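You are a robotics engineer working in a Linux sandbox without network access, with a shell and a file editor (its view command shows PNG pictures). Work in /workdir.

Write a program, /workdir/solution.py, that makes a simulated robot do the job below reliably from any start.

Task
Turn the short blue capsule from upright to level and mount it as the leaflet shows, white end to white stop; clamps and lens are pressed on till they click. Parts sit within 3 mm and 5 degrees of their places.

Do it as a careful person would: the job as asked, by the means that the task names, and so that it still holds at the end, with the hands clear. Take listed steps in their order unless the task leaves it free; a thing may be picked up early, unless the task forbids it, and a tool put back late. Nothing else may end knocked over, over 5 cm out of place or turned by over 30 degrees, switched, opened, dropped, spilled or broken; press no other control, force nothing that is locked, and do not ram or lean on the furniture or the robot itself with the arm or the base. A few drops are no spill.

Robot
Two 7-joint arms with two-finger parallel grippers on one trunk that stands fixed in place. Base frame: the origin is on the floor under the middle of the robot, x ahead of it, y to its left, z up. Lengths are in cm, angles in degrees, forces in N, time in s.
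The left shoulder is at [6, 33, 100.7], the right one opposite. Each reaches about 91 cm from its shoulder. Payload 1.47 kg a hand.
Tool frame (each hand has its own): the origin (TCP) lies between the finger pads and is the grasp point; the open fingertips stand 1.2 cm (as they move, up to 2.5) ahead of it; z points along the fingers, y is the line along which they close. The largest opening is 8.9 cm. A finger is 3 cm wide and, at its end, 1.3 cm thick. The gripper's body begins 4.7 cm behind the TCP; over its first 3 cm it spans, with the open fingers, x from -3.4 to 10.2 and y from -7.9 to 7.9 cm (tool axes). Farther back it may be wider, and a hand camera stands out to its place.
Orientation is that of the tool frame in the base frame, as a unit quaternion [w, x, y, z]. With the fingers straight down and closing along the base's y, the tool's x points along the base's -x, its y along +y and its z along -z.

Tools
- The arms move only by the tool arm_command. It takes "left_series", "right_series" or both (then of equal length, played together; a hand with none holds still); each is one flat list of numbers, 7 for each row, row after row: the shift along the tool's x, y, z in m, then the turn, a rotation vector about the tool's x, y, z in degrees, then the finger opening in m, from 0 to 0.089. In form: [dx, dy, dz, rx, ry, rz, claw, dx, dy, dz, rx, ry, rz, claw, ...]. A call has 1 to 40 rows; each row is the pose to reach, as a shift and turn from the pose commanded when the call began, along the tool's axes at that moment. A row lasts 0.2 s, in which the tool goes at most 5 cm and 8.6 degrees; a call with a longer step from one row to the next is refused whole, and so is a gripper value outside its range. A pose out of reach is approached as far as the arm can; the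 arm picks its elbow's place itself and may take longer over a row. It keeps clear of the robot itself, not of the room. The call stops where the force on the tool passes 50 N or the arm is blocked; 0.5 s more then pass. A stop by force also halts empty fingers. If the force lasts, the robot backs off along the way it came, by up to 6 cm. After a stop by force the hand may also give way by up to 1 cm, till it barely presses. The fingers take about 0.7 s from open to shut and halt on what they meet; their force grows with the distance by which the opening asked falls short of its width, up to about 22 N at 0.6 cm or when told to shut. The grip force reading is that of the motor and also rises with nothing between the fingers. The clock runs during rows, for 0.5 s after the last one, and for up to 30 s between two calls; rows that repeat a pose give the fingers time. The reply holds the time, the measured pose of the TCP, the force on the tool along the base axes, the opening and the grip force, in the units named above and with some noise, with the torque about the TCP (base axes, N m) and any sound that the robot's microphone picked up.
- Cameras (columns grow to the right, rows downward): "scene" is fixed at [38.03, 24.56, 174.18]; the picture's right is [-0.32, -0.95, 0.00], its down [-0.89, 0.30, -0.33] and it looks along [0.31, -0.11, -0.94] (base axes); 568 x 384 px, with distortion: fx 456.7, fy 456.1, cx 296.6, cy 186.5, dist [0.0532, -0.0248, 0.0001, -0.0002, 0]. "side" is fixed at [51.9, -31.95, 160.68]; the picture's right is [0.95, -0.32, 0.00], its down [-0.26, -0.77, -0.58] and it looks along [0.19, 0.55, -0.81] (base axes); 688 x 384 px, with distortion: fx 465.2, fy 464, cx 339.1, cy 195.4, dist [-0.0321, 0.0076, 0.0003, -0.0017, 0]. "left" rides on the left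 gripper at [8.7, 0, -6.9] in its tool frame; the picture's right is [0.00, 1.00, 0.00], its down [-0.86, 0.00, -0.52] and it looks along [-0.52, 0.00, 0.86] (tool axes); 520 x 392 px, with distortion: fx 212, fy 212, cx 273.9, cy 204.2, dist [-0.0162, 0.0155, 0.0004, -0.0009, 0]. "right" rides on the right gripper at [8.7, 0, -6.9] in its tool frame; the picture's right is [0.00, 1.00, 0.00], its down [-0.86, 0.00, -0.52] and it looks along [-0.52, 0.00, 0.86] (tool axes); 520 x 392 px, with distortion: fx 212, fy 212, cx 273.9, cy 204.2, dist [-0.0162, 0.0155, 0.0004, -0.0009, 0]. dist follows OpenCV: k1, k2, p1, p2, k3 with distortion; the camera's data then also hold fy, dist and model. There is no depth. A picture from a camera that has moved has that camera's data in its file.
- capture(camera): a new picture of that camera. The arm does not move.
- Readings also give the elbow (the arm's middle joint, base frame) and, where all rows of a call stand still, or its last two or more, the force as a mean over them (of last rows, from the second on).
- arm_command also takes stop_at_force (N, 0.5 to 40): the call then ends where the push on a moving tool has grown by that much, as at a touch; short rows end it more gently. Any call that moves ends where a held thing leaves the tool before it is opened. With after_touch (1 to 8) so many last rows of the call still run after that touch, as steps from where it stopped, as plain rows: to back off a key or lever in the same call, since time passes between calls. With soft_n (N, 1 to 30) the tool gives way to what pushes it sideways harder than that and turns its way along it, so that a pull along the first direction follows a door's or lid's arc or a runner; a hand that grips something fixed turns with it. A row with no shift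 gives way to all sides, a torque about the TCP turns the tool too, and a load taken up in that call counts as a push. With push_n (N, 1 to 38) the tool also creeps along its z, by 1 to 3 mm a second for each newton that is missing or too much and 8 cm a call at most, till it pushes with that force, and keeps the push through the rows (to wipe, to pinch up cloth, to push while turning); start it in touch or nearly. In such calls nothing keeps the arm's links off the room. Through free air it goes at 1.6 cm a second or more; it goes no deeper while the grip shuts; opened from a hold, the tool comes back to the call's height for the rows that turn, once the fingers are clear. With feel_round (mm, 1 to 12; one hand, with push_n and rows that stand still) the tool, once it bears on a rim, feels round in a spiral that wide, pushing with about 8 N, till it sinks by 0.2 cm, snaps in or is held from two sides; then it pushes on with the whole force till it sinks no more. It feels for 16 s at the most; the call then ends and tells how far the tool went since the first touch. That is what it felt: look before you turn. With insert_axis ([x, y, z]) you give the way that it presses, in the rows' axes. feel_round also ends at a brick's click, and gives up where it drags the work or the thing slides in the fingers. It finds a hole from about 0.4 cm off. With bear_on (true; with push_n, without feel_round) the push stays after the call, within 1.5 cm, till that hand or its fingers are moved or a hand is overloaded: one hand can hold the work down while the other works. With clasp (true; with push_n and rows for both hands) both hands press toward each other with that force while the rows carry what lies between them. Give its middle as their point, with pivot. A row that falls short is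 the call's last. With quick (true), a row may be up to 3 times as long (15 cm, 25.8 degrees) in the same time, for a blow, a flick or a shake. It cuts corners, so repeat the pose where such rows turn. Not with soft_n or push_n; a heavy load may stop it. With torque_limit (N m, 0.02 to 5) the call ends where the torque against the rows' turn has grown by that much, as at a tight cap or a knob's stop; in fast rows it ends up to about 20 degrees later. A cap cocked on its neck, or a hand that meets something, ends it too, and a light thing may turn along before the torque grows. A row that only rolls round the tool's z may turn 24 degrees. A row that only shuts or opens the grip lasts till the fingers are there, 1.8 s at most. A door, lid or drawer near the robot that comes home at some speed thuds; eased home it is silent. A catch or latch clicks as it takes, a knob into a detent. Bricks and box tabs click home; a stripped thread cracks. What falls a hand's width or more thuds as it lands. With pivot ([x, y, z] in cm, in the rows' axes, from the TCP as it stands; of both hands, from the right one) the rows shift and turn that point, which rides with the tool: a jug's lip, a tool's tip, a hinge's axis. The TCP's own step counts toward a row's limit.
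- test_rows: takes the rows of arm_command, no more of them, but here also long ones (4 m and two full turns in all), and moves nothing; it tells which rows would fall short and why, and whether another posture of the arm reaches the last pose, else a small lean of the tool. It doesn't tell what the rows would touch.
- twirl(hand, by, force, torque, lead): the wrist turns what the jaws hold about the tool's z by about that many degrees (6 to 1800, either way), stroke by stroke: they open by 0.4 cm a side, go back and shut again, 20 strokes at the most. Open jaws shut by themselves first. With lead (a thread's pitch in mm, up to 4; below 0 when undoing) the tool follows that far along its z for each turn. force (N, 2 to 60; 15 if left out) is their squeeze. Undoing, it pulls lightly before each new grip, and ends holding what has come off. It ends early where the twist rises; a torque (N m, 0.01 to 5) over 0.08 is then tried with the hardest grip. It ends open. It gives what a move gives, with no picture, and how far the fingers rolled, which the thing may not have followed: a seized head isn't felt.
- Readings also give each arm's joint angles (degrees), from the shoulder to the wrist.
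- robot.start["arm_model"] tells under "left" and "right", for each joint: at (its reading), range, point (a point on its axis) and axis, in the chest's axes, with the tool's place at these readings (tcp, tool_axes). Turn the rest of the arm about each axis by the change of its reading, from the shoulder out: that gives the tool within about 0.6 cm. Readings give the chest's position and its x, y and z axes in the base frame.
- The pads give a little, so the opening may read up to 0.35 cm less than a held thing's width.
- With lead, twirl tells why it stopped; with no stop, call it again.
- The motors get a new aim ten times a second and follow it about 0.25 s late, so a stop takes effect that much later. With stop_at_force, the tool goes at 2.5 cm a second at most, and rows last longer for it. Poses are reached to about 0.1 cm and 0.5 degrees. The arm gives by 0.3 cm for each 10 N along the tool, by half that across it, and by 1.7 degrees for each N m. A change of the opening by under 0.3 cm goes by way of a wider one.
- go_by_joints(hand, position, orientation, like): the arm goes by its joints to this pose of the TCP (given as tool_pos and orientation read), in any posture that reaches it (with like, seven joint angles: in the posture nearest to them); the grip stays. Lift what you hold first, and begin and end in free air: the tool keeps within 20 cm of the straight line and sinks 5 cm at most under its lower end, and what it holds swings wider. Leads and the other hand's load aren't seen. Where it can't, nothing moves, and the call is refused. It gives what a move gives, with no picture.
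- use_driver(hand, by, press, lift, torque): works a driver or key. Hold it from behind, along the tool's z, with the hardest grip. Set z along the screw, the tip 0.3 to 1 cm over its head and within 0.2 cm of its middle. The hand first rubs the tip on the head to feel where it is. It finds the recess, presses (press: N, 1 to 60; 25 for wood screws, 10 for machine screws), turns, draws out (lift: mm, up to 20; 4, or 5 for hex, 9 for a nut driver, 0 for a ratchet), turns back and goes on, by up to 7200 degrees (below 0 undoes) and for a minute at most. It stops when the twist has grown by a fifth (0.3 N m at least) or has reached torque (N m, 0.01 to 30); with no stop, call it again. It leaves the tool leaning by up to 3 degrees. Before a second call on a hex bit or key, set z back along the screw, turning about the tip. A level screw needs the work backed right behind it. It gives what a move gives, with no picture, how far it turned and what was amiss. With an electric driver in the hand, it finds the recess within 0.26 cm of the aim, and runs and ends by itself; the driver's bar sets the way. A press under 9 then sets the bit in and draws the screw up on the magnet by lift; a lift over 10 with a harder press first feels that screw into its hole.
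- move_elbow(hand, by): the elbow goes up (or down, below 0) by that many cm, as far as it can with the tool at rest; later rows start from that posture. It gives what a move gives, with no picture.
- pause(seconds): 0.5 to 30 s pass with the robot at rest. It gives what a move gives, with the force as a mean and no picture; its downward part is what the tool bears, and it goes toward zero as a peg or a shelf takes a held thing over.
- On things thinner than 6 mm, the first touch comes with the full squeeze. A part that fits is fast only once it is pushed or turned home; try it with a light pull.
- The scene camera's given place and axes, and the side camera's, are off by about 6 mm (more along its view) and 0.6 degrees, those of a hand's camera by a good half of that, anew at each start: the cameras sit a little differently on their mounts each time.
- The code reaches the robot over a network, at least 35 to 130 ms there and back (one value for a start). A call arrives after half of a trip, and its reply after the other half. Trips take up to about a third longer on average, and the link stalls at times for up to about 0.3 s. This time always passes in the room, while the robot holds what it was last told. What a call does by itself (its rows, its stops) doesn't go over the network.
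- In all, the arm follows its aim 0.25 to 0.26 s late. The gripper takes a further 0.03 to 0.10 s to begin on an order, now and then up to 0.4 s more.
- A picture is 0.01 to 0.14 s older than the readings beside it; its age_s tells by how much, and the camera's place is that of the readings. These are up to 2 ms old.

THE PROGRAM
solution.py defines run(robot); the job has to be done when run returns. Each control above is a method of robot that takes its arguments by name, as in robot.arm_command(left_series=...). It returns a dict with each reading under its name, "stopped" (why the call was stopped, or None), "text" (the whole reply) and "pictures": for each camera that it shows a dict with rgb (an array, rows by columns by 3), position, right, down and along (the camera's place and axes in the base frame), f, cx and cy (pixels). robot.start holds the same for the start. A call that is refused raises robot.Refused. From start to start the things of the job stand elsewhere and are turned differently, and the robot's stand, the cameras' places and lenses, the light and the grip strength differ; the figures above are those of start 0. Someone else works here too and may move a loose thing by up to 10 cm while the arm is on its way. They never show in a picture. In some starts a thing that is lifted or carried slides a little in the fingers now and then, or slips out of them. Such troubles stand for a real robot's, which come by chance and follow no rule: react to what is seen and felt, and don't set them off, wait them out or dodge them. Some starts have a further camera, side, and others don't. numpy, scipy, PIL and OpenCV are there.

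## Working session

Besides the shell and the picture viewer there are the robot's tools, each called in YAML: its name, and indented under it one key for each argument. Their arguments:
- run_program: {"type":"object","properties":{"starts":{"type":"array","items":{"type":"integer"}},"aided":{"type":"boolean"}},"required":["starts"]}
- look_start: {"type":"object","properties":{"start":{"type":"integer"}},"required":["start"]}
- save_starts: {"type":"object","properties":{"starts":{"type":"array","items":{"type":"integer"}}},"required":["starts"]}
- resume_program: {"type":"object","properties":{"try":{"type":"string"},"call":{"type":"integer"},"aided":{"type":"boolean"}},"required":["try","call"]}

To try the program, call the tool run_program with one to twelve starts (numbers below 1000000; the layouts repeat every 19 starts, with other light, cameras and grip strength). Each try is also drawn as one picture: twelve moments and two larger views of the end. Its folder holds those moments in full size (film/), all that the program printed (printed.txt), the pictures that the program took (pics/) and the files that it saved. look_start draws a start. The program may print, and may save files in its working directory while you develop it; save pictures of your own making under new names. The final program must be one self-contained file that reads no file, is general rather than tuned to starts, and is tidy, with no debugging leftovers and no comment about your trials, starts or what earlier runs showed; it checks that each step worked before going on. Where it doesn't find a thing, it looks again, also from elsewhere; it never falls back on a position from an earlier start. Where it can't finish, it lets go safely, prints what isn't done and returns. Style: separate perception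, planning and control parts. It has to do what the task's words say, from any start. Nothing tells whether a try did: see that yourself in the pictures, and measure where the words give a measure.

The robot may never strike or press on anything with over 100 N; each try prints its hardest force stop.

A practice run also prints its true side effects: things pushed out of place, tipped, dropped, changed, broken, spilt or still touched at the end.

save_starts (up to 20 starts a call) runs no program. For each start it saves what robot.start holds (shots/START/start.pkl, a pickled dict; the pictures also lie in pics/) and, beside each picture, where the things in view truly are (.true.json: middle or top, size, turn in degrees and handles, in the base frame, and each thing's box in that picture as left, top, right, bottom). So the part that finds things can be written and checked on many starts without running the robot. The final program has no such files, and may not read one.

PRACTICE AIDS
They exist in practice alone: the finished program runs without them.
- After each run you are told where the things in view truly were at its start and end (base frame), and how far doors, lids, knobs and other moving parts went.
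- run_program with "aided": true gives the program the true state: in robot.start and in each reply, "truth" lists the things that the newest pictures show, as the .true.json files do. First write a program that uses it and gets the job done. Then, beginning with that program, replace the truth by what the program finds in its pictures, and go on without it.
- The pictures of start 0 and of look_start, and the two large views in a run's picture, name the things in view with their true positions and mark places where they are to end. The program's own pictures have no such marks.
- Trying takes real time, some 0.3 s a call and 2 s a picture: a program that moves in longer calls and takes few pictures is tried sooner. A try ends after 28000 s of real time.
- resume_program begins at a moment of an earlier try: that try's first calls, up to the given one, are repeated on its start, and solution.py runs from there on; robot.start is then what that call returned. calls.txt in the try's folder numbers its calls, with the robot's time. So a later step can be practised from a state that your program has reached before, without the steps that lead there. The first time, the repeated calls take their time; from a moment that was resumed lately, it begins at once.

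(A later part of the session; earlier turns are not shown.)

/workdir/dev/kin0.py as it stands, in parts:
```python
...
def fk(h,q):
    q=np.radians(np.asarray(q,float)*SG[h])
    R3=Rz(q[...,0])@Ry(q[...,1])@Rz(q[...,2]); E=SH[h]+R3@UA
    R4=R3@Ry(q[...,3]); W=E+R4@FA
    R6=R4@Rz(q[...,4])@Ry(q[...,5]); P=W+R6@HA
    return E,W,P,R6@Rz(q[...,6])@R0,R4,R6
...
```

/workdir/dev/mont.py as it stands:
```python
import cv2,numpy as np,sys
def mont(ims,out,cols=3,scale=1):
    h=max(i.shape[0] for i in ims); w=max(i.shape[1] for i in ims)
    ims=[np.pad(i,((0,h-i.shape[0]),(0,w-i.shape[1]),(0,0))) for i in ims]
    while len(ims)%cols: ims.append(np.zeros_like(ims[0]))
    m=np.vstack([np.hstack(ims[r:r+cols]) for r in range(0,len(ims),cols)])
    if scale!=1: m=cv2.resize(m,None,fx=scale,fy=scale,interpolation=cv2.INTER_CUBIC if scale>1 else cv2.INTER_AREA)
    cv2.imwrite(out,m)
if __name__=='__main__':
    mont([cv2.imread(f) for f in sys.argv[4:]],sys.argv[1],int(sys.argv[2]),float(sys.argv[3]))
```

View /workdir/m1.png

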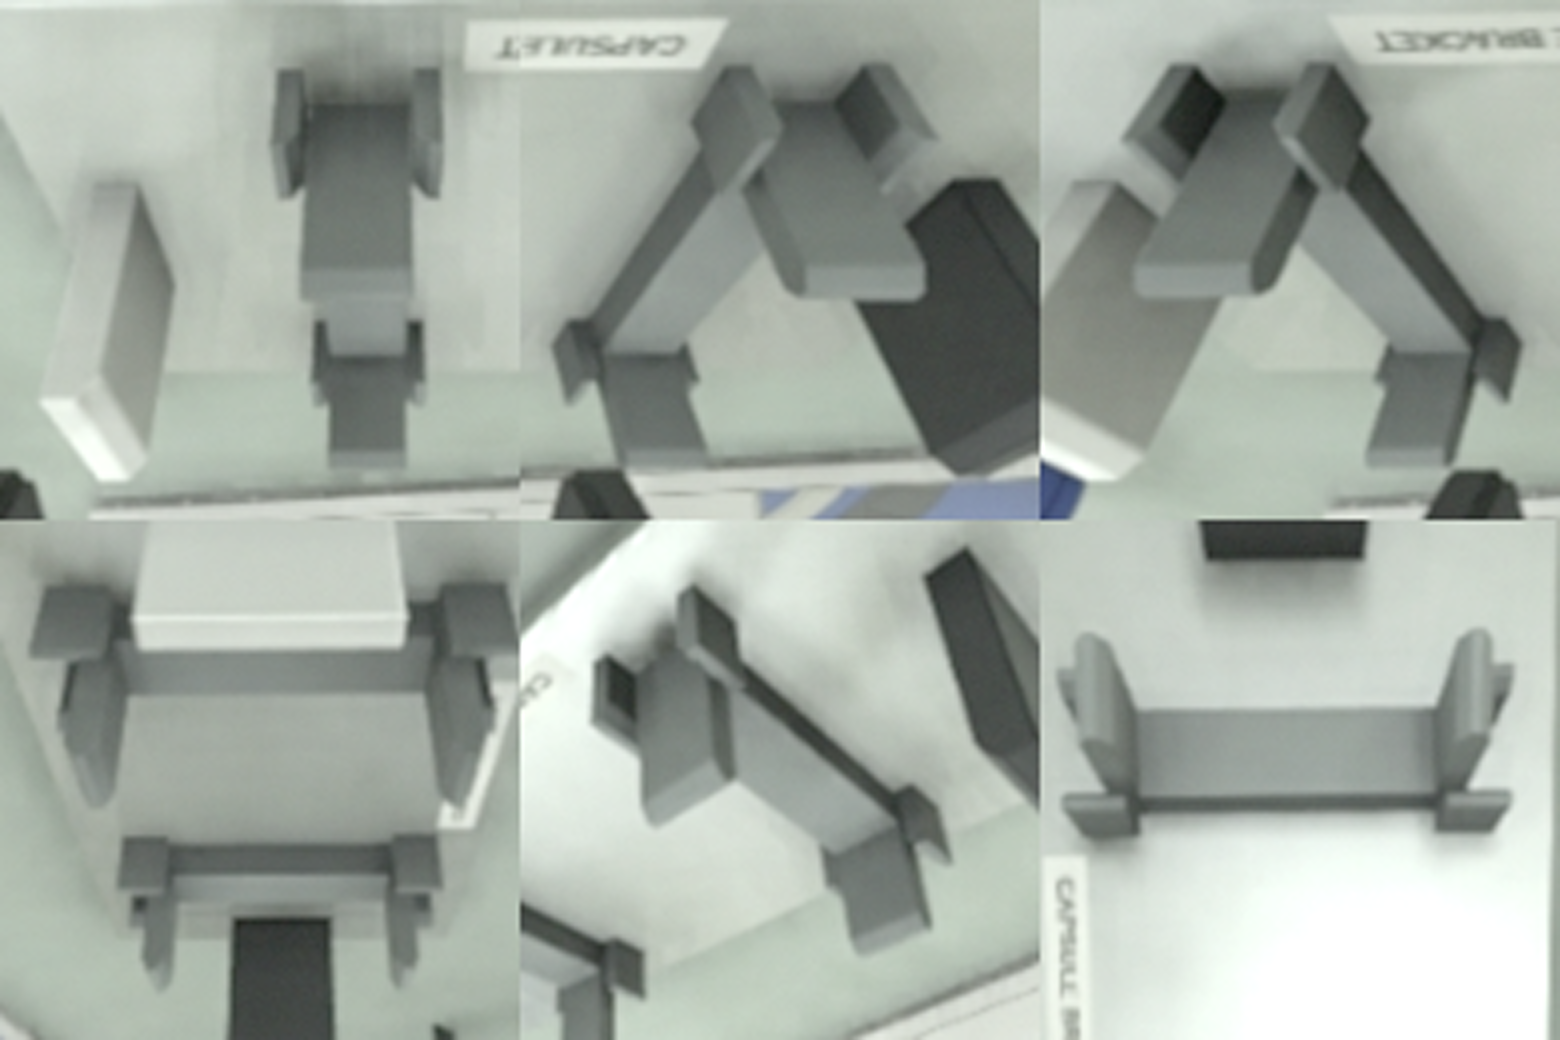

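```bash
cd /workdir/dev; cat > p00_head.py <<'E'
"""Mount the capsule in its bracket, press both clamps on, then the lens.

Lengths are in cm, angles in degrees, forces in N. A pose is a 4 x 4 matrix.
The file has four parts: shapes and perception, planning, control, and the job.
"""
import itertools

import cv2
import numpy as np
from scipy import ndimage
from scipy.spatial import ConvexHull
from scipy.spatial.transform import Rotation

# ======================================================================
# Geometry
# ======================================================================

UP = np.array([0.0, 0.0, 1.0])
HANDS = ("right", "left")


def pose(position=(0, 0, 0), axes=None):
    result = np.eye(4)
    result[:3, 3] = position
    if axes is not None:
        result[:3, :3] = axes
    return result


def shift(x=0.0, y=0.0, z=0.0):
    return pose((x, y, z))


def turn(axis, degrees):
    return pose(axes=Rotation.from_euler(axis, degrees, degrees=True).as_matrix())


def inverse(p):
    return pose(-p[:3, :3].T @ p[:3, 3], p[:3, :3].T)


def apply(p, points):
    return np.asarray(points) @ p[:3, :3].T + p[:3, 3]


def from_twist(twist):
    """The pose of six numbers: a shift, then a rotation vector in degrees."""
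    return pose(twist[:3], Rotation.from_rotvec(twist[3:], degrees=True).as_matrix())


def to_twist(p):
    return np.r_[p[:3, 3], Rotation.from_matrix(p[:3, :3]).as_rotvec(degrees=True)]


def gap(a, b):
    """Distance and angle between two poses."""
    twist = to_twist(inverse(a) @ b)
    return np.linalg.norm(twist[:3]), np.linalg.norm(twist[3:])


def unit(vectors):
    return vectors / np.maximum(np.linalg.norm(vectors, axis=-1, keepdims=True), 1e-9)


E
cat > p10_solid.py <<'E'
# ======================================================================
# Perception: shapes
# ======================================================================

# What a solid looks like at its outline; this picks the picture channel to search in.
ANY, DARK, BLUE, ORANGE = range(4)


class Solid:
    """A convex body, with the edges that can show in a picture."""

    def __init__(self, corners, look=ANY, smooth=False, drawn=True):
        self.corners = np.asarray(corners, float)
        self.look, self.smooth, self.drawn = look, smooth, drawn
        hull = ConvexHull(self.corners)
        planes = np.unique(hull.equations.round(4), axis=0)
        self.normals, self.offsets = planes[:, :3], -planes[:, 3]
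        self.centre = self.corners.mean(0)
        self.radius = np.linalg.norm(self.corners - self.centre, axis=1).max()
        self.edges = []
        for face, others in enumerate(hull.neighbors):
            for k, other in enumerate(others):
                n1, n2 = hull.equations[face, :3], hull.equations[other, :3]
                if other > face and n1 @ n2 < 0.99995:
                    self.edges.append((*np.delete(hull.simplices[face], k), n1, n2))

    def hides(self, points, eye, margin):
        """Which points lie behind this solid, grown by margin, as seen from eye."""
        rays = eye - points
        along = np.clip(((self.centre - points) * rays).sum(1) / (rays ** 2).sum(1), 0, 1)
        miss = np.linalg.norm(points + along[:, None] * rays - self.centre, axis=1)
        near = np.flatnonzero(miss < self.radius + margin)
        rate = rays[near] @ self.normals.T
        rate[np.abs(rate) < 1e-9] = 1e-9
        reach = (self.offsets + margin - points[near] @ self.normals.T) / rate
        enter = np.where(rate < 0, reach, 0.0).max(1, initial=0.0)
        leave = np.where(rate > 0, reach, 1.0).min(1, initial=1.0)
        hidden = np.zeros(len(points), bool)
        hidden[near] = leave > enter
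        return hidden


class Shape:
    """A thing made of solids and painted lines, with points sampled along all its edges."""

    def __init__(self, solids, lines=(), spacing=0.25):
        self.solids = solids
        rows = []
        for solid in solids:
            for a, b, n1, n2 in solid.edges if solid.drawn else ():
                sharp = not solid.smooth and n1 @ n2 < 0.8
                rows.append((solid.corners[a], solid.corners[b], n1, n2, sharp, solid.look))
        rows += [(a, b, normal, normal, True, ANY) for a, b, normal in lines]
        counts = [max(1, int(np.linalg.norm(row[1] - row[0]) / spacing)) for row in rows]
        part = np.concatenate([(np.arange(n) + 0.5) / n for n in counts])[:, None]
        a, b, self.n1, self.n2, self.sharp, self.look = (
            np.repeat(np.array(column), counts, axis=0) for column in zip(*rows))
        self.points, self.tangents = a + part * (b - a), unit(b - a)
        self.corners = np.concatenate([solid.corners for solid in solids])

    def hides(self, points, eye, margin):
        return np.any([solid.hides(points, eye, margin) for solid in self.solids], axis=0)

    def edges_from(self, eye):
        """Indices of the edge points that show from eye, and which of them are outline."""
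        rays = unit(eye - self.points)
        facing1, facing2 = (self.n1 * rays).sum(1), (self.n2 * rays).sum(1)
        outline = facing1 * facing2 < 0
        crease = self.sharp & (np.minimum(facing1, facing2) > 0.15)
        shown = np.flatnonzero(outline | crease)
        shown = shown[~self.hides(self.points[shown], eye, -0.02)]
        return shown, outline[shown]


def box(x, y, z):
    return list(itertools.product(x, y, z))


def prism(axis, span, profile):
    """The corners of a profile drawn out over span along the axis with that index."""
    return [np.insert(np.array(point, float), axis, end) for end in span for point in profile]


def lathe(profile, sides=24):
    """The corners of a body turned about z; the profile lists (radius, z)."""
    angles = np.arange(sides) * 2 * np.pi / sides
    return [(r * np.cos(a), r * np.sin(a), z) for r, z in profile for a in angles]


E
cat > p20_view.py <<'E'
# ======================================================================
# Perception: pictures and edge fitting
# ======================================================================

class View:
    """One picture with its camera model."""

    def __init__(self, camera, picture):
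        self.camera = camera
        axes = np.array([picture["right"], picture["down"], picture["along"]], float).T
        self.given = pose(picture["position"], Rotation.from_matrix(axes).as_matrix())
        self.focal = np.array([picture["f"], picture.get("fy", picture["f"])])
        self.centre = np.array([picture["cx"], picture["cy"]]) + PIXEL_ORIGIN
        self.lens = np.array(picture.get("dist", [0] * 5), float)
        self.rgb = np.asarray(picture["rgb"])[..., :3].astype(np.float32)
        self.size = np.array(self.rgb.shape[1::-1])
        red, green, blue = np.moveaxis(self.rgb, 2, 0)
        grey = np.sqrt(self.rgb.mean(2) + 4) / 8
        soft = cv2.GaussianBlur(self.rgb.mean(2), (0, 0), 3) + 25
        self.channels = [grey, grey, (red + green - 2 * blue) / 2 / soft, (blue - red) / soft]

    def project(self, points):
        """Pixels of points given in the camera's frame."""
        x, y = (points[..., k] / np.maximum(points[..., 2], 0.5) for k in (0, 1))
        k1, k2, p1, p2, k3 = self.lens
        r2 = np.minimum(x * x + y * y, 3.0)
        radial = 1 + r2 * (k1 + r2 * (k2 + r2 * k3))
        u = x * radial + 2 * p1 * x * y + p2 * (r2 + 2 * x * x)
        v = y * radial + 2 * p2 * x * y + p1 * (r2 + 2 * y * y)
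        return np.stack([u, v], -1) * self.focal + self.centre

    def rays(self, pixels):
        """Directions in the camera's frame through these pixels."""
        matrix = np.diag([*self.focal, 1.0])
        matrix[:2, 2] = self.centre
        flat = cv2.undistortPoints(np.array(pixels, float).reshape(-1, 1, 2), matrix, self.lens)
        return np.c_[flat[:, 0], np.ones(len(flat))]

    def inside(self, pixels, border=3):
        return ((pixels > border) & (pixels < self.size - 1 - border)).all(-1)

    def find_edges(self, pixels, normals, looks, reach):
        """Search along each outward normal; gives the offset of the edge and its strength."""
        steps = np.arange(-reach - 1.5, reach + 1.51, 0.5)
        tangents = normals[:, ::-1] * [1, -1]
        spots = (pixels[:, None, None] + steps[None, :, None, None] * normals[:, None, None]
                 + np.array([-1.0, 0, 1])[None, None, :, None] * tangents[:, None, None])
        profiles = np.zeros((len(pixels), len(steps)))
        for look in np.unique(looks):
            chosen = looks == look
            grid = np.moveaxis(spots[chosen], -1, 0)[::-1]
            profiles[chosen] = ndimage.map_coordinates(
                self.channels[look], grid, order=1, mode="nearest").mean(2)
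        slope = ndimage.gaussian_filter1d(profiles, 1.3, axis=1, order=1, mode="nearest") * 2
        slope = np.where((looks == ANY)[:, None], np.abs(slope), slope)
        peaks = np.zeros(slope.shape, bool)
        peaks[:, 2:-2] = (slope[:, 2:-2] > slope[:, 1:-3]) & (slope[:, 2:-2] >= slope[:, 3:-1])
        merit = np.sqrt(np.clip(slope - 0.008, 0, 0.3)) * np.exp(-(steps / reach) ** 2) * peaks
        best = np.clip(merit.argmax(1), 1, len(steps) - 2)
        rows = np.arange(len(pixels))
        before, at, after = (slope[rows, best + k] for k in (-1, 0, 1))
        fine = np.clip((after - before) / np.maximum(2 * (2 * at - before - after), 1e-9), -1, 1)
        return steps[best] + fine * 0.5, np.where(merit.max(1) > 0, at, 0.0)


E
cat > shp.py <<'E'
PIXEL_ORIGIN=0.0
def mir(c,sx,sy): return np.array(c,float)*[sx,sy,1]
BR=dict(pt=0.5,sx=4.5,sw=0.8,sh=1.5,ci=2.9,co=3.5,ch=3.8,cc=0.4,cci=0.25,cco=0.2,li=0.9,lo=1.3,ly0=2.9,ly1=4.2,lh=2.4,lc=0.4,lcx=0.25,ti=8.6,to=9.3,tw=1.8,th=5.2,tc=0.5,tcx=0.4)
def bracket(p):
    g=type('P',(),p); S=[(box((-10.5,10.5),(-5.5,5.5),(0,g.pt)),ANY,False)]
    for sx in(1,-1):
        S.append((mir(prism(1,(-g.tw,g.tw),[(g.ti,g.pt),(g.to,g.pt),(g.to,g.th),(g.ti+g.tcx,g.th),(g.ti,g.th-g.tc)]),sx,1),ANY,False))
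        S.append((mir(box((g.sx-g.sw,g.sx+g.sw),(-g.ci,g.ci),(g.pt,g.sh)),sx,1),ANY,False))
        for sy in(1,-1):
            S.append((mir(prism(0,(g.sx-g.sw,g.sx+g.sw),[(g.ci,g.pt),(g.co,g.pt),(g.co,g.ch-g.cc),(g.co-g.cco,g.ch),(g.ci+g.cci,g.ch),(g.ci,g.ch-g.cc)]),sx,sy),ANY,False))
            for k in(1,-1):
                S.append((mir(prism(1,(g.ly0,g.ly1),[(g.sx+k*a,b) for a,b in[(g.li,g.pt),(g.lo,g.pt),(g.lo,g.lh),(g.li+g.lcx,g.lh),(g.li,g.lh-g.lc)]]),sx,sy),ANY,False))
    return S
E
cat > sfit.py <<'E'
# dev-only: fit shape parameters, object pose, mount and per-view offsets
import pickle,sys
for f in('p00_head','p10_solid','p20_view','shp'): exec(open(f'/workdir/dev/{f}.py').read())
sys.path.insert(0,'/workdir/dev'); from mont import mont
np.set_printoptions(precision=3,suppress=True,linewidth=170)
def samples(S,base=None,spacing=0.2):
    if base is None:
        sol=[Solid(c,l,sm) for c,l,sm in S]; sh=Shape(sol,spacing=spacing); idx=[]; off=0
        for s in sol:
            for a,b,_,_ in s.edges:
                n=max(1,int(np.linalg.norm(s.corners[a]-s.corners[b])/spacing))
                idx+=[(a+off,b+off,(i+.5)/n) for i in range(n)]
            off+=len(s.corners)
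        return sh,np.array(idx)
    C=np.concatenate([np.array(c,float) for c,_,_ in S]); a=C[base[:,0].astype(int)]; b=C[base[:,1].astype(int)]
    return a+(b-a)*base[:,2:]
FING=Shape([Solid(box((-1.7,1.7),(s*4.3,s*8),(-6,1.4))) for s in(1,-1)]+[Solid(box((-3.6,3.6),(-7,7),(-9,-4.5)))])
NOM=pose((8.72,0,-6.88),Rotation.from_matrix(np.array([[0,1,0],[-0.8557,0,-.5175],[-.5175,0,.8557]]).T).as_matrix())
def sfit(views,fn,p,free,X,dof,mount=None,vs=(1e-4,1e-4),reaches=(8,6,4,3,2.5,2,2,1.5,1.5,1.5),ms=(0.4,0.4),ps=0.15,offs=None):
    p=dict(p); p0=dict(p); M=np.zeros(6) if mount is None else mount.copy(); M0=M.copy(); O=np.zeros((len(views),6)) if offs is None else offs.copy(); x=np.zeros(6)
    for reach in reaches:
        sh,idx=samples(fn(p)); dP=[]
        for k in free:
            q=dict(p); q[k]+=1e-3; dP.append((samples(fn(q),idx)-sh.points)/1e-3)
        n=len(free)+len(dof)+6+6*len(views); H=np.zeros((n,n)); g=np.zeros(n); st=[]; dbg=[]
        for vi,v in enumerate(views):
            def cam(M,o,x): return inverse(v.given@from_twist(o)@from_twist(M))@X@from_twist(x)
            C=cam(M,O[vi],x); eye=inverse(C)[:3,3]; i,outl=sh.edges_from(eye)
            Pc=apply(C,sh.points[i]); u=v.project(Pc); ok=v.inside(u)&(Pc[:,2]>2)&~FING.hides(apply(NOM,Pc),NOM[:3,3],0.2)
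            i,outl,Pc,u=i[ok],outl[ok],Pc[ok],u[ok]
            t=unit(v.project(apply(C,sh.points[i]+0.01*sh.tangents[i]))-u); nn=t[:,::-1]*[1,-1]
            o=v.project(apply(C,sh.points[i]+0.01*(sh.n1[i]+sh.n2[i])))-u; nn*=np.sign((nn*o).sum(1)+1e-12)[:,None]
            r,s=v.find_edges(u,nn,np.where(outl,sh.look[i],ANY),reach)
            w=np.clip(s/0.05,0,1)/(1+(r/(0.25*reach))**2)/(0.5*reach)**2
            J=np.zeros((len(i),n)); D=lambda C2,P:((v.project(apply(C2,P))-u)*nn).sum(1)/1e-3
            for k in range(len(free)): J[:,k]=D(C,sh.points[i]+1e-3*dP[k][i])
            e=np.eye(6)*1e-3; b=len(free)
            for k,dd in enumerate(dof): J[:,b+k]=D(cam(M,O[vi],x+e[dd]),sh.points[i])
            b+=len(dof)
            for k in range(6):
                J[:,b+k]=D(cam(M+e[k],O[vi],x),sh.points[i]); J[:,b+6+6*vi+k]=D(cam(M,O[vi]+e[k],x),sh.points[i])
            H+=J.T@(J*w[:,None]); g+=J.T@(w*r); st.append(np.median(np.abs(r[s>0.02]))); dbg.append((u,u+nn*r[:,None],s))
        sg=np.r_[[ps if reach<5 else 1e-3]*len(free),[10]*len(dof),[ms[0]]*3,[ms[1]]*3,([vs[0]]*3+[vs[1]]*3)*len(views)]
        cur=np.r_[[p[k]-p0[k] for k in free],[0]*len(dof),M-M0,O.ravel()]
        d=np.linalg.solve(H+np.diag(1/sg**2),g-cur/sg**2)
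        for k,kk in enumerate(free): p[kk]+=d[k]
        b=len(free); x[dof]+=d[b:b+len(dof)]; b+=len(dof); M+=d[b:b+6]; O+=d[b+6:].reshape(-1,6)
    print('res',np.array(st)); print('pose',to_twist(X@from_twist(x))); print('mount',M); print({k:round(float(p[k]),3) for k in free})
    return p,X@from_twist(x),M,O,dbg
def draw(v,dbg,crop=None,sc=4,gam=0.6):
    im=(255*np.clip(v.rgb[...,::-1]/210,0,1)**gam).astype('uint8'); u,m,s=dbg
    if crop is None:
        lo=np.maximum(u.min(0)-8,0).astype(int); hi=(u.max(0)+8).astype(int); crop=(lo[0],lo[1],hi[0],hi[1])
    im=cv2.resize(im[crop[1]:crop[3],crop[0]:crop[2]],None,fx=sc,fy=sc,interpolation=cv2.INTER_CUBIC)
    for a in (u-crop[:2]+0.5)*sc-0.5: cv2.circle(im,(int(a[0]*16),int(a[1]*16)),8,(0,0,255),-1,cv2.LINE_AA,4)
    return im
E
cat > t.py <<'E'
exec(open('sfit.py').read())
L=pickle.load(open('../runs/004_start13/log.pkl','rb'))[2:]
for PIXEL_ORIGIN in (0,-0.5):
  V=[View(l['cam'],l['pic']) for l in L]
  X=shift(63,-9.2,74)@turn('z',-107)
  p,X,M,O,dbg=sfit(V,bracket,BR,list(BR),X,[0,1,2,5])
  p,X,M,O,dbg=sfit(V,bracket,p,list(BR),X,[0,1,2,5],M,vs=(0.1,0.1),reaches=(3,2,2,1.5,1.5,1.5,1.5))
  print(O)
mont([draw(V[i],dbg[i],c,4) for i,c in[(6,(130,110,330,260)),(8,(170,100,370,250)),(9,(170,20,370,170)),(4,(200,90,400,240))]],'../m1.png',2)
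pickle.dump((p,X,M,O),open('br.pkl','wb'))
E
time python3 t.py
```

```text
res [0.432 0.47  0.314 0.482 0.488 0.753 0.404 0.803 0.445 0.354]
pose [  62.93    -9.204   73.86    -0.      -0.    -106.97 ]
mount [ 0.166 -0.158 -0.29  -0.109 -0.591  0.356]
{'pt': 0.825, 'sx': 4.615, 'sw': 0.787, 'sh': 1.88, 'ci': 2.847, 'co': 3.445, 'ch': 4.165, 'cc': 0.043, 'cci': 0.17, 'cco': 0.005, 'li': 0.88, 'lo': 1.222, 'ly0': 3.021, 'ly1': 4.193, 'lh': 2.458, 'lc': 0.263, 'lcx': 0.35, 'ti': 8.65, 'to': 9.422, 'tw': 1.589, 'th': 5.293, 'tc': 0.536, 'tcx': 0.26}
res [0.178 0.252 0.193 0.251 0.32  0.36  0.325 0.404 0.329 0.217]
pose [  62.916   -9.209   73.69    -0.      -0.    -106.51 ]
mount [ 0.024 -0.209 -0.311 -0.154 -0.168  0.049]
{'pt': 0.957, 'sx': 4.635, 'sw': 0.794, 'sh': 1.97, 'ci': 2.861, 'co': 3.427, 'ch': 4.302, 'cc': 0.047, 'cci': 0.094, 'cco': -0.038, 'li': 0.868, 'lo': 1.218, 'ly0': 3.039, 'ly1': 4.205, 'lh': 2.561, 'lc': 0.266, 'lcx': 0.374, 'ti': 8.665, 'to': 9.458, 'tw': 1.581, 'th': 5.344, 'tc': 0.437, 'tcx': 0.262}
[[-0.046  0.096 -0.128  0.061  0.14   0.092]
 [ 0.006 -0.027 -0.047 -0.042  0.02   0.048]
 [ 0.03  -0.04  -0.032 -0.097 -0.045 -0.071]
 [-0.016 -0.037 -0.01  -0.088 -0.074 -0.028]
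 [ 0.006  0.049 -0.017 -0.031 -0.016  0.036]
 [-0.048 -0.027  0.152 -0.001 -0.111  0.071]
 [-0.007  0.025  0.094  0.052  0.056 -0.073]
 [ 0.083 -0.048 -0.098  0.11  -0.043  0.01 ]
 [ 0.003 -0.038  0.007  0.06   0.048 -0.075]
 [-0.02   0.045  0.079 -0.027  0.052 -0.029]]
res [0.402 0.463 0.308 0.467 0.51  0.772 0.375 0.786 0.441 0.384]
pose [  62.93    -9.209   73.855   -0.      -0.    -106.969]
mount [ 0.151 -0.152 -0.289  0.024 -0.671  0.349]
{'pt': 0.835, 'sx': 4.614, 'sw': 0.787, 'sh': 1.896, 'ci': 2.847, 'co': 3.445, 'ch': 4.161, 'cc': 0.043, 'cci': 0.192, 'cco': 0.006, 'li': 0.883, 'lo': 1.221, 'ly0': 3.022, 'ly1': 4.193, 'lh': 2.467, 'lc': 0.261, 'lcx': 0.347, 'ti': 8.646, 'to': 9.429, 'tw': 1.581, 'th': 5.266, 'tc': 0.513, 'tcx': 0.27}
res [0.178 0.26  0.205 0.248 0.332 0.36  0.358 0.412 0.319 0.23 ]
pose [  62.916   -9.211   73.681   -0.      -0.    -106.502]
mount [ 0.01  -0.222 -0.296 -0.053 -0.255  0.05 ]
{'pt': 0.959, 'sx': 4.633, 'sw': 0.794, 'sh': 1.975, 'ci': 2.86, 'co': 3.426, 'ch': 4.303, 'cc': 0.044, 'cci': 0.095, 'cco': -0.037, 'li': 0.869, 'lo': 1.222, 'ly0': 3.037, 'ly1': 4.203, 'lh': 2.561, 'lc': 0.267, 'lcx': 0.371, 'ti': 8.662, 'to': 9.457, 'tw': 1.581, 'th': 5.34, 'tc': 0.431, 'tcx': 0.262}
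[[-0.043  0.1   -0.123  0.062  0.127  0.099]
 [-0.    -0.028 -0.048 -0.042  0.032  0.042]
 [ 0.03  -0.042 -0.027 -0.099 -0.053 -0.061]
 [-0.02  -0.04  -0.012 -0.089 -0.057 -0.033]
 [ 0.009  0.055 -0.025 -0.011 -0.024  0.035]
 [-0.047 -0.033  0.16  -0.007 -0.116  0.069]
 [-0.009  0.026  0.081  0.06   0.075 -0.08 ]
 [ 0.079 -0.048 -0.091  0.112 -0.033  0.004]
 [ 0.009 -0.034  0.004  0.07   0.03  -0.062]
 [-0.017  0.039  0.081 -0.06   0.045 -0.032]]
real	0m30.504s
user	0m41.377s
sys	0m0.424s
```

View /workdir/m1.png

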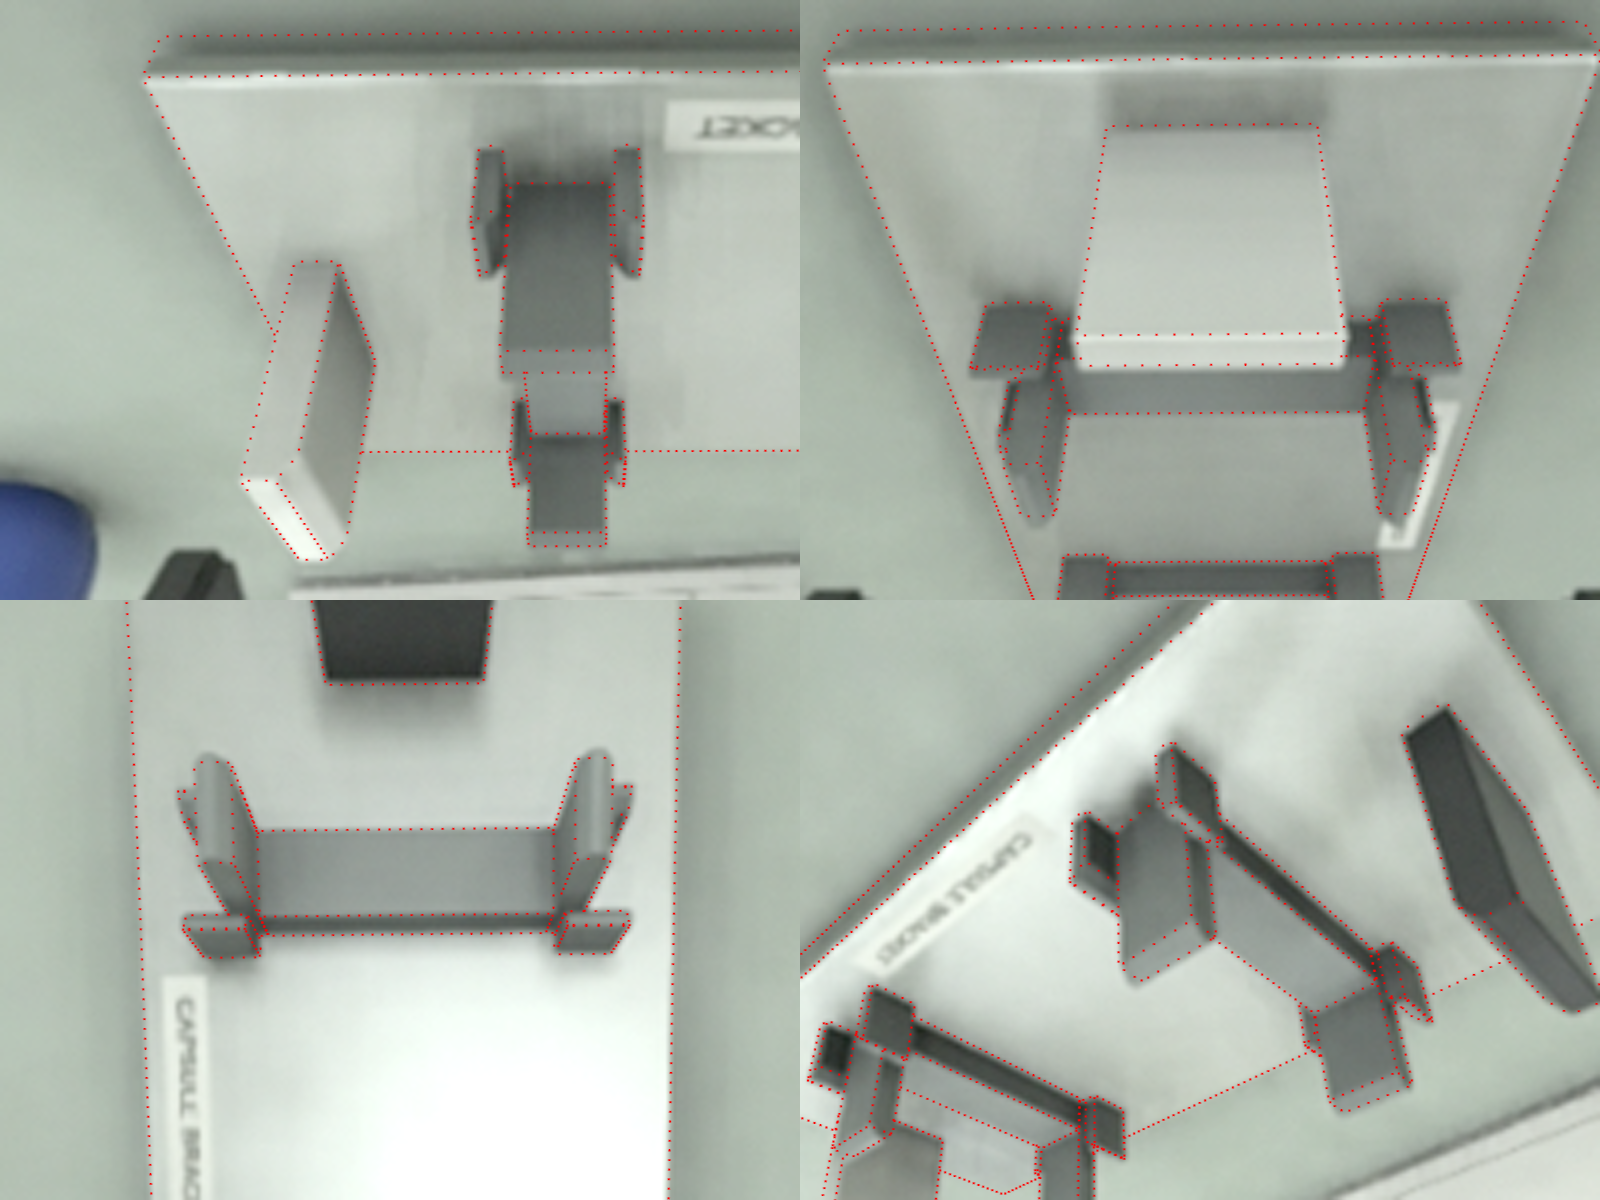

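```bash
cd /workdir/dev; python3 - <<'E'
s=open('shp.py').read()
s=s.replace("BR=dict(pt=0.5,sx=4.5,sw=0.8,sh=1.5,ci=2.9,co=3.5,ch=3.8,cc=0.4,cci=0.25,cco=0.2,li=0.9,lo=1.3,ly0=2.9,ly1=4.2,lh=2.4,lc=0.4,lcx=0.25,ti=8.6,to=9.3,tw=1.8,th=5.2,tc=0.5,tcx=0.4)",
"BR=dict(px=10.5,py=5.5,pt=0.6,sx=4.6,sw=0.8,sh=1.6,ci=2.86,co=3.45,ch=4.2,cc=0.4,cci=0.22,cco=0.22,li=0.87,lo=1.22,ly0=3.0,ly1=4.2,lh=2.3,lc=0.35,lcx=0.25,ti=8.62,to=9.42,tw=1.6,th=5.15,tc=0.5,tcx=0.35)")
s=s.replace("box((-10.5,10.5),(-5.5,5.5),(0,g.pt))","box((-g.px,g.px),(-g.py,g.py),(g.pt-0.02,g.pt))")
open('shp.py','w').write(s)
E
cat > t.py <<'E'
exec(open('sfit.py').read()); exec(open('kin0.py').read())
def q2R(q): return Rotation.from_quat([q[1],q[2],q[3],q[0]]).as_matrix()
L=pickle.load(open('../runs/004_start13/log.pkl','rb'))[2:]
V=[View(l['cam'],l['pic']) for l in L]
X=shift(63,-9.2,74)@turn('z',-107)
fr=[k for k in BR if k not in('pt','cci','cco','lcx','sx')]
p,X,M,O,dbg=sfit(V,bracket,BR,[],X,[0,1,2,5],vs=(0.1,0.1))
p,X,M,O,dbg=sfit(V,bracket,p,fr,X,[0,1,2,5],M,vs=(0.15,0.15),reaches=(2,2,1.5,1.5,1.5,1.5),offs=O)
print(O)
rows=[]
for l,v,o in zip(L,V,O):
    r=l['read']; E,W,P,R,_,_=fk('right',r['right_joint angles'])
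    true=v.given@from_twist(o)@inverse(NOM)
    rows.append([to_twist(inverse(true)@a) for a in(v.given@inverse(NOM),pose(r['right_tool_pos'],q2R(r['right_orientation'])),pose(P,R))])
rows=np.array(rows); print(rows.std(0)); print(rows.mean(1).std(0)); print(rows[:,:,:3].reshape(len(rows),-1))
mont([draw(V[i],dbg[i],c,4) for i,c in[(6,(130,110,330,260)),(8,(170,100,370,250)),(9,(170,20,370,170)),(4,(200,90,400,240))]],'../m1.png',2)
pickle.dump((p,X,M,O),open('br.pkl','wb'))
E
time python3 t.py
```

```text
res [0.237 0.335 0.322 0.408 0.278 0.295 0.331 0.492 0.352 0.408]
pose [  62.907   -9.203   73.961   -0.      -0.    -106.396]
mount [ 0.005 -0.218 -0.187 -0.058 -0.104 -0.02 ]
{}
res [0.209 0.215 0.257 0.248 0.279 0.32  0.336 0.481 0.277 0.226]
pose [  62.903   -9.197   73.953   -0.      -0.    -106.335]
mount [-0.005 -0.266 -0.079 -0.157 -0.067 -0.08 ]
{'px': 10.444, 'py': 5.457, 'sw': 0.785, 'sh': 1.608, 'ci': 2.839, 'co': 3.428, 'ch': 4.167, 'cc': 0.303, 'li': 0.856, 'lo': 1.218, 'ly0': 3.013, 'ly1': 4.175, 'lh': 2.222, 'lc': 0.28, 'ti': 8.611, 'to': 9.373, 'tw': 1.578, 'th': 5.017, 'tc': 0.437, 'tcx': 0.268}
[[-0.094  0.107 -0.133  0.084  0.202  0.106]
 [ 0.005 -0.03  -0.065 -0.025  0.02   0.055]
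 [ 0.047 -0.037 -0.018 -0.105 -0.072 -0.112]
 [-0.006 -0.036 -0.013 -0.113 -0.134 -0.026]
 [-0.017 -0.022 -0.042 -0.118 -0.007  0.094]
 [-0.026 -0.103  0.155 -0.11  -0.121  0.094]
 [ 0.054  0.034  0.03   0.143 -0.017 -0.07 ]
 [ 0.052  0.101  0.066  0.294  0.028 -0.031]
 [ 0.    -0.069 -0.013 -0.013  0.072 -0.04 ]
 [-0.016  0.048  0.05  -0.049  0.032 -0.079]]
[[0.048 0.041 0.078 0.097 0.129 0.072]
 [0.129 0.083 0.067 0.127 0.116 0.065]
 [0.111 0.054 0.057 0.128 0.125 0.071]]
[0.088 0.047 0.056 0.105 0.115 0.061]
[[ 0.012  0.064  0.157  0.056  0.148  0.077  0.099  0.039  0.024]
 [-0.056 -0.005  0.044 -0.1    0.044  0.054 -0.03   0.067  0.011]
 [-0.028 -0.041  0.012 -0.137 -0.054 -0.074 -0.054 -0.032  0.044]
 [-0.024  0.029  0.01   0.068 -0.031 -0.022  0.062 -0.085 -0.086]
 [-0.026  0.025  0.042 -0.071  0.164  0.03  -0.038  0.011  0.009]
 [ 0.005  0.054 -0.169 -0.144  0.053 -0.061 -0.188  0.028 -0.057]
 [ 0.027 -0.056 -0.03  -0.146  0.08   0.041 -0.082  0.112 -0.023]
 [ 0.086 -0.059 -0.049  0.105 -0.024 -0.112  0.175 -0.009 -0.1  ]
 [-0.065 -0.016 -0.022 -0.052 -0.062 -0.081 -0.108 -0.029  0.001]
 [ 0.073  0.005 -0.011  0.267 -0.082  0.074  0.144 -0.033  0.098]]
real	0m10.180s
user	0m16.067s
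sys	0m0.263s
```

```bash
cd /workdir; python3 -c "
import cv2,sys,pickle,numpy as np
sys.path.insert(0,'dev')
from mont import mont
L=pickle.load(open('runs/005_start7/log.pkl','rb'))
g=lambda x:(255*(np.clip(x[...,::-1]/160.,0,1))**0.55).astype('uint8')
I=[g(l['pic']['rgb']) for l in L]
mont([i[40:330,80:470] for i in I[:9]],'m1.png',3,1.3)
"
```

```text
(no output)
```

View /workdir/m1.png

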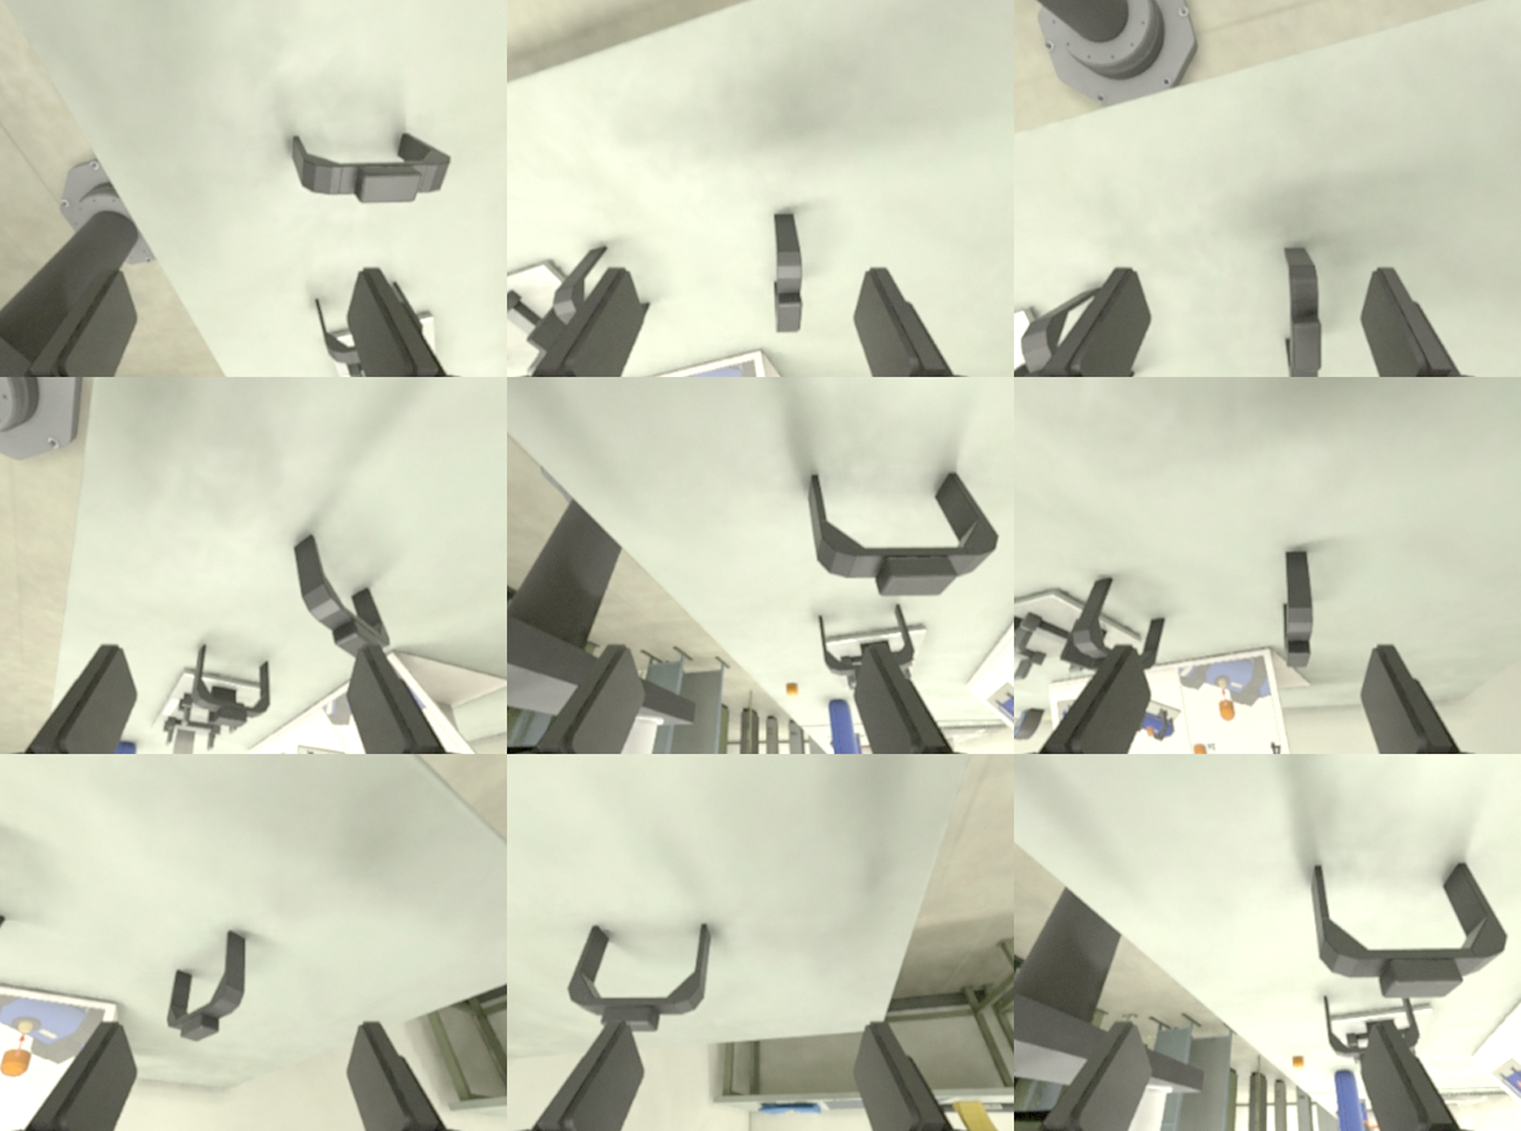

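```bash
cd /workdir/dev; cat >> shp.py <<'E'
CL=dict(t=0.8,li=3.5,lo=3.9,z1=4.7,y2=3.3,z2=5.7,y3=2.3,top=6.0,un=5.6,gz=4.3,gy=2.2,gw=1.4,gt=7.1,gx=0.8)
def clamp(p):
    g=type('P',(),p); S=[(box((-g.gx,g.gx),(-g.gw,g.gw),(g.top,g.gt)),DARK,False),(box((-g.t,g.t),(-g.gy,g.gy),(g.un,g.top)),DARK,False)]
    for s in(1,-1):
        S.append((mir(box((-g.t,g.t),(g.li,g.lo),(0,g.gz)),1,s),DARK,False))
        S.append((mir(prism(0,(-g.t,g.t),[(g.li,g.gz),(g.lo,g.gz),(g.lo,g.z1),(g.y2,g.z2),(g.y3,g.top),(g.gy,g.top),(g.gy,g.un)]),1,s),DARK,False))
    return S
CA=dict(a=2.8,b=2.2,n=3.0,L=8.5,e=1.6,sa=0.72,sb=0.6,m=2.2,sr=0.5,sh=3.0,sc=0.2,sct=0.15,cr=1.1,chh=2.35)
def capsule(p):
    g=type('P',(),p); t=(np.arange(32)+0.)*2*np.pi/32; c,s=np.cos(t),np.sin(t)
    ring=np.c_[np.sign(c)*np.abs(c)**(2/g.n),np.sign(s)*np.abs(s)**(2/g.n)]
    C=[]
    for sx in(1,-1):
        for th in np.linspace(0,np.pi/2,5):
            x=g.L-g.e+g.e*np.sin(th)**(2/g.m); k=max(np.cos(th),0)**(2/g.m)
            C+=[(sx*x,u*g.a*(g.sa+(1-g.sa)*k),v*g.b*(g.sb+(1-g.sb)*k)) for u,v in ring]
    return [(C,BLUE,True),(lathe([(g.sr,g.chh),(g.sr,g.sh-g.sc),(g.sr-g.sct,g.sh)],16),ORANGE,True),(lathe([(g.cr,2.0),(g.cr,g.chh)],20),DARK,True)]
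LE=dict(r=1.1,h1=1.4,r2=1.0,h2=1.8,r3=0.7,h3=2.08,r4=0.35,h=2.2)
def lens(p):
    g=type('P',(),p); return [(lathe([(g.r,0),(g.r,g.h1),(g.r2,g.h2),(g.r3,g.h3),(g.r4,g.h)],32),ORANGE,True)]
E
cat > t.py <<'E'
exec(open('sfit.py').read())
L=pickle.load(open('../runs/005_start7/log.pkl','rb'))
V=[View(l['cam'],l['pic']) for l in L[:9]]
X=shift(66.6,32.4,74)@turn('z',-104)
p,X,M,O,dbg=sfit(V,clamp,CL,[],X,[0,1,5],vs=(0.05,0.05),reaches=(10,8,6,4,3,3))
p,X,M,O,dbg=sfit(V,clamp,p,list(CL),X,[0,1,5],M,vs=(0.07,0.07),reaches=(4,4,3,3,2,2,1.5,1.5),offs=O,ps=0.3)
ims=[draw(V[i],dbg[i],None,4) for i in (0,4,7)]
V=[View(l['cam'],l['pic']) for l in L[9:18]]
X=shift(62.4,-23.1,82.5)@turn('z',-162)@shift(-0.4)@turn('y',-90)@turn('x',180)
print(X)
p,X,M,O,dbg=sfit(V,capsule,CA,[],X,[1,2,3],vs=(0.05,0.05),reaches=(10,8,6,4,3,3))
p,X,M,O,dbg=sfit(V,capsule,p,list(CA),X,[1,2,3],M,vs=(0.07,0.07),reaches=(4,4,3,3,2,2,1.5,1.5),offs=O,ps=0.5)
pickle.dump((p,X,M,O),open('ca.pkl','wb'))
ims+=[draw(V[i],dbg[i],None,3) for i in (6,8,0)]
V=[View(l['cam'],l['pic']) for l in L[18:21]]
X=shift(55,-7.6,74)
p,X,M,O,dbg=sfit(V,lens,LE,[],X,[0,1],M,vs=(0.05,0.05),reaches=(10,8,6,4,3,3),ms=(.01,.01))
p,X,M,O,dbg=sfit(V,lens,p,list(LE),X,[0,1],M,vs=(0.07,0.07),reaches=(3,3,2,2,1.5,1.5),offs=O,ps=0.1,ms=(.01,.01))
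ims+=[draw(V[2],dbg[2],None,8)]
mont([ims[i] for i in(0,1,2)],'../m1.png',3);mont([ims[i] for i in(3,4,5,6)],'../m2.png',4)
E
time python3 t.py
```

```text
res [0.901 0.478 0.479 0.836 0.684 0.708 0.815 0.732 0.769]
pose [  66.795   32.37    74.      -0.      -0.    -103.65 ]
mount [ 0.544  0.139  0.171  0.032 -0.447 -0.176]
{}
res [0.209 0.217 0.133 0.407 0.195 0.187 0.321 0.16  0.226]
pose [  66.859   32.427   74.      -0.      -0.    -103.684]
mount [ 0.474 -0.018  0.079 -0.236 -0.121 -0.07 ]
{'t': 0.781, 'li': 3.584, 'lo': 3.936, 'z1': 4.84, 'y2': 3.429, 'z2': 5.627, 'y3': 2.677, 'top': 5.925, 'un': 5.474, 'gz': 3.864, 'gy': 2.087, 'gw': 1.341, 'gt': 6.984, 'gx': 0.742}
[[ -0.     -0.309  -0.951  62.78 ]
 [ -0.      0.951  -0.309 -22.976]
 [  1.      0.     -0.     82.5  ]
 [  0.      0.      0.      1.   ]]
res [0.29  0.346 0.256 0.752 0.479 0.666 0.242 0.264 0.276]
pose [ 62.728 -22.934  82.5    15.754 -88.995  15.754]
mount [ 0.456  0.191 -0.89  -0.079  0.218  0.098]
{}
res [0.103 0.155 0.123 0.142 0.125 0.135 0.108 0.126 0.101]
pose [ 62.702 -22.941  82.5    14.289 -89.173  14.289]
mount [ 0.442 -0.07  -0.399 -0.595  0.247  0.054]
{'a': 2.716, 'b': 2.128, 'n': 2.758, 'L': 8.454, 'e': 2.122, 'sa': 0.682, 'sb': 0.68, 'm': 1.987, 'sr': 0.543, 'sh': 2.996, 'sc': 0.115, 'sct': 0.297, 'cr': 1.191, 'chh': 2.328}
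res [0.77  0.635 0.859]
pose [54.99  -7.549 74.     0.     0.     0.   ]
mount [ 0.442 -0.069 -0.402 -0.595  0.247  0.054]
{}
res [0.064 0.129 0.109]
pose [54.987 -7.562 74.     0.     0.     0.   ]
mount [ 0.442 -0.069 -0.402 -0.595  0.247  0.054]
{'r': 1.045, 'h1': 1.449, 'r2': 0.935, 'h2': 1.791, 'r3': 0.672, 'h3': 2.006, 'r4': 0.35, 'h': 2.2}
real	0m9.864s
user	0m13.368s
sys	0m0.288s
```

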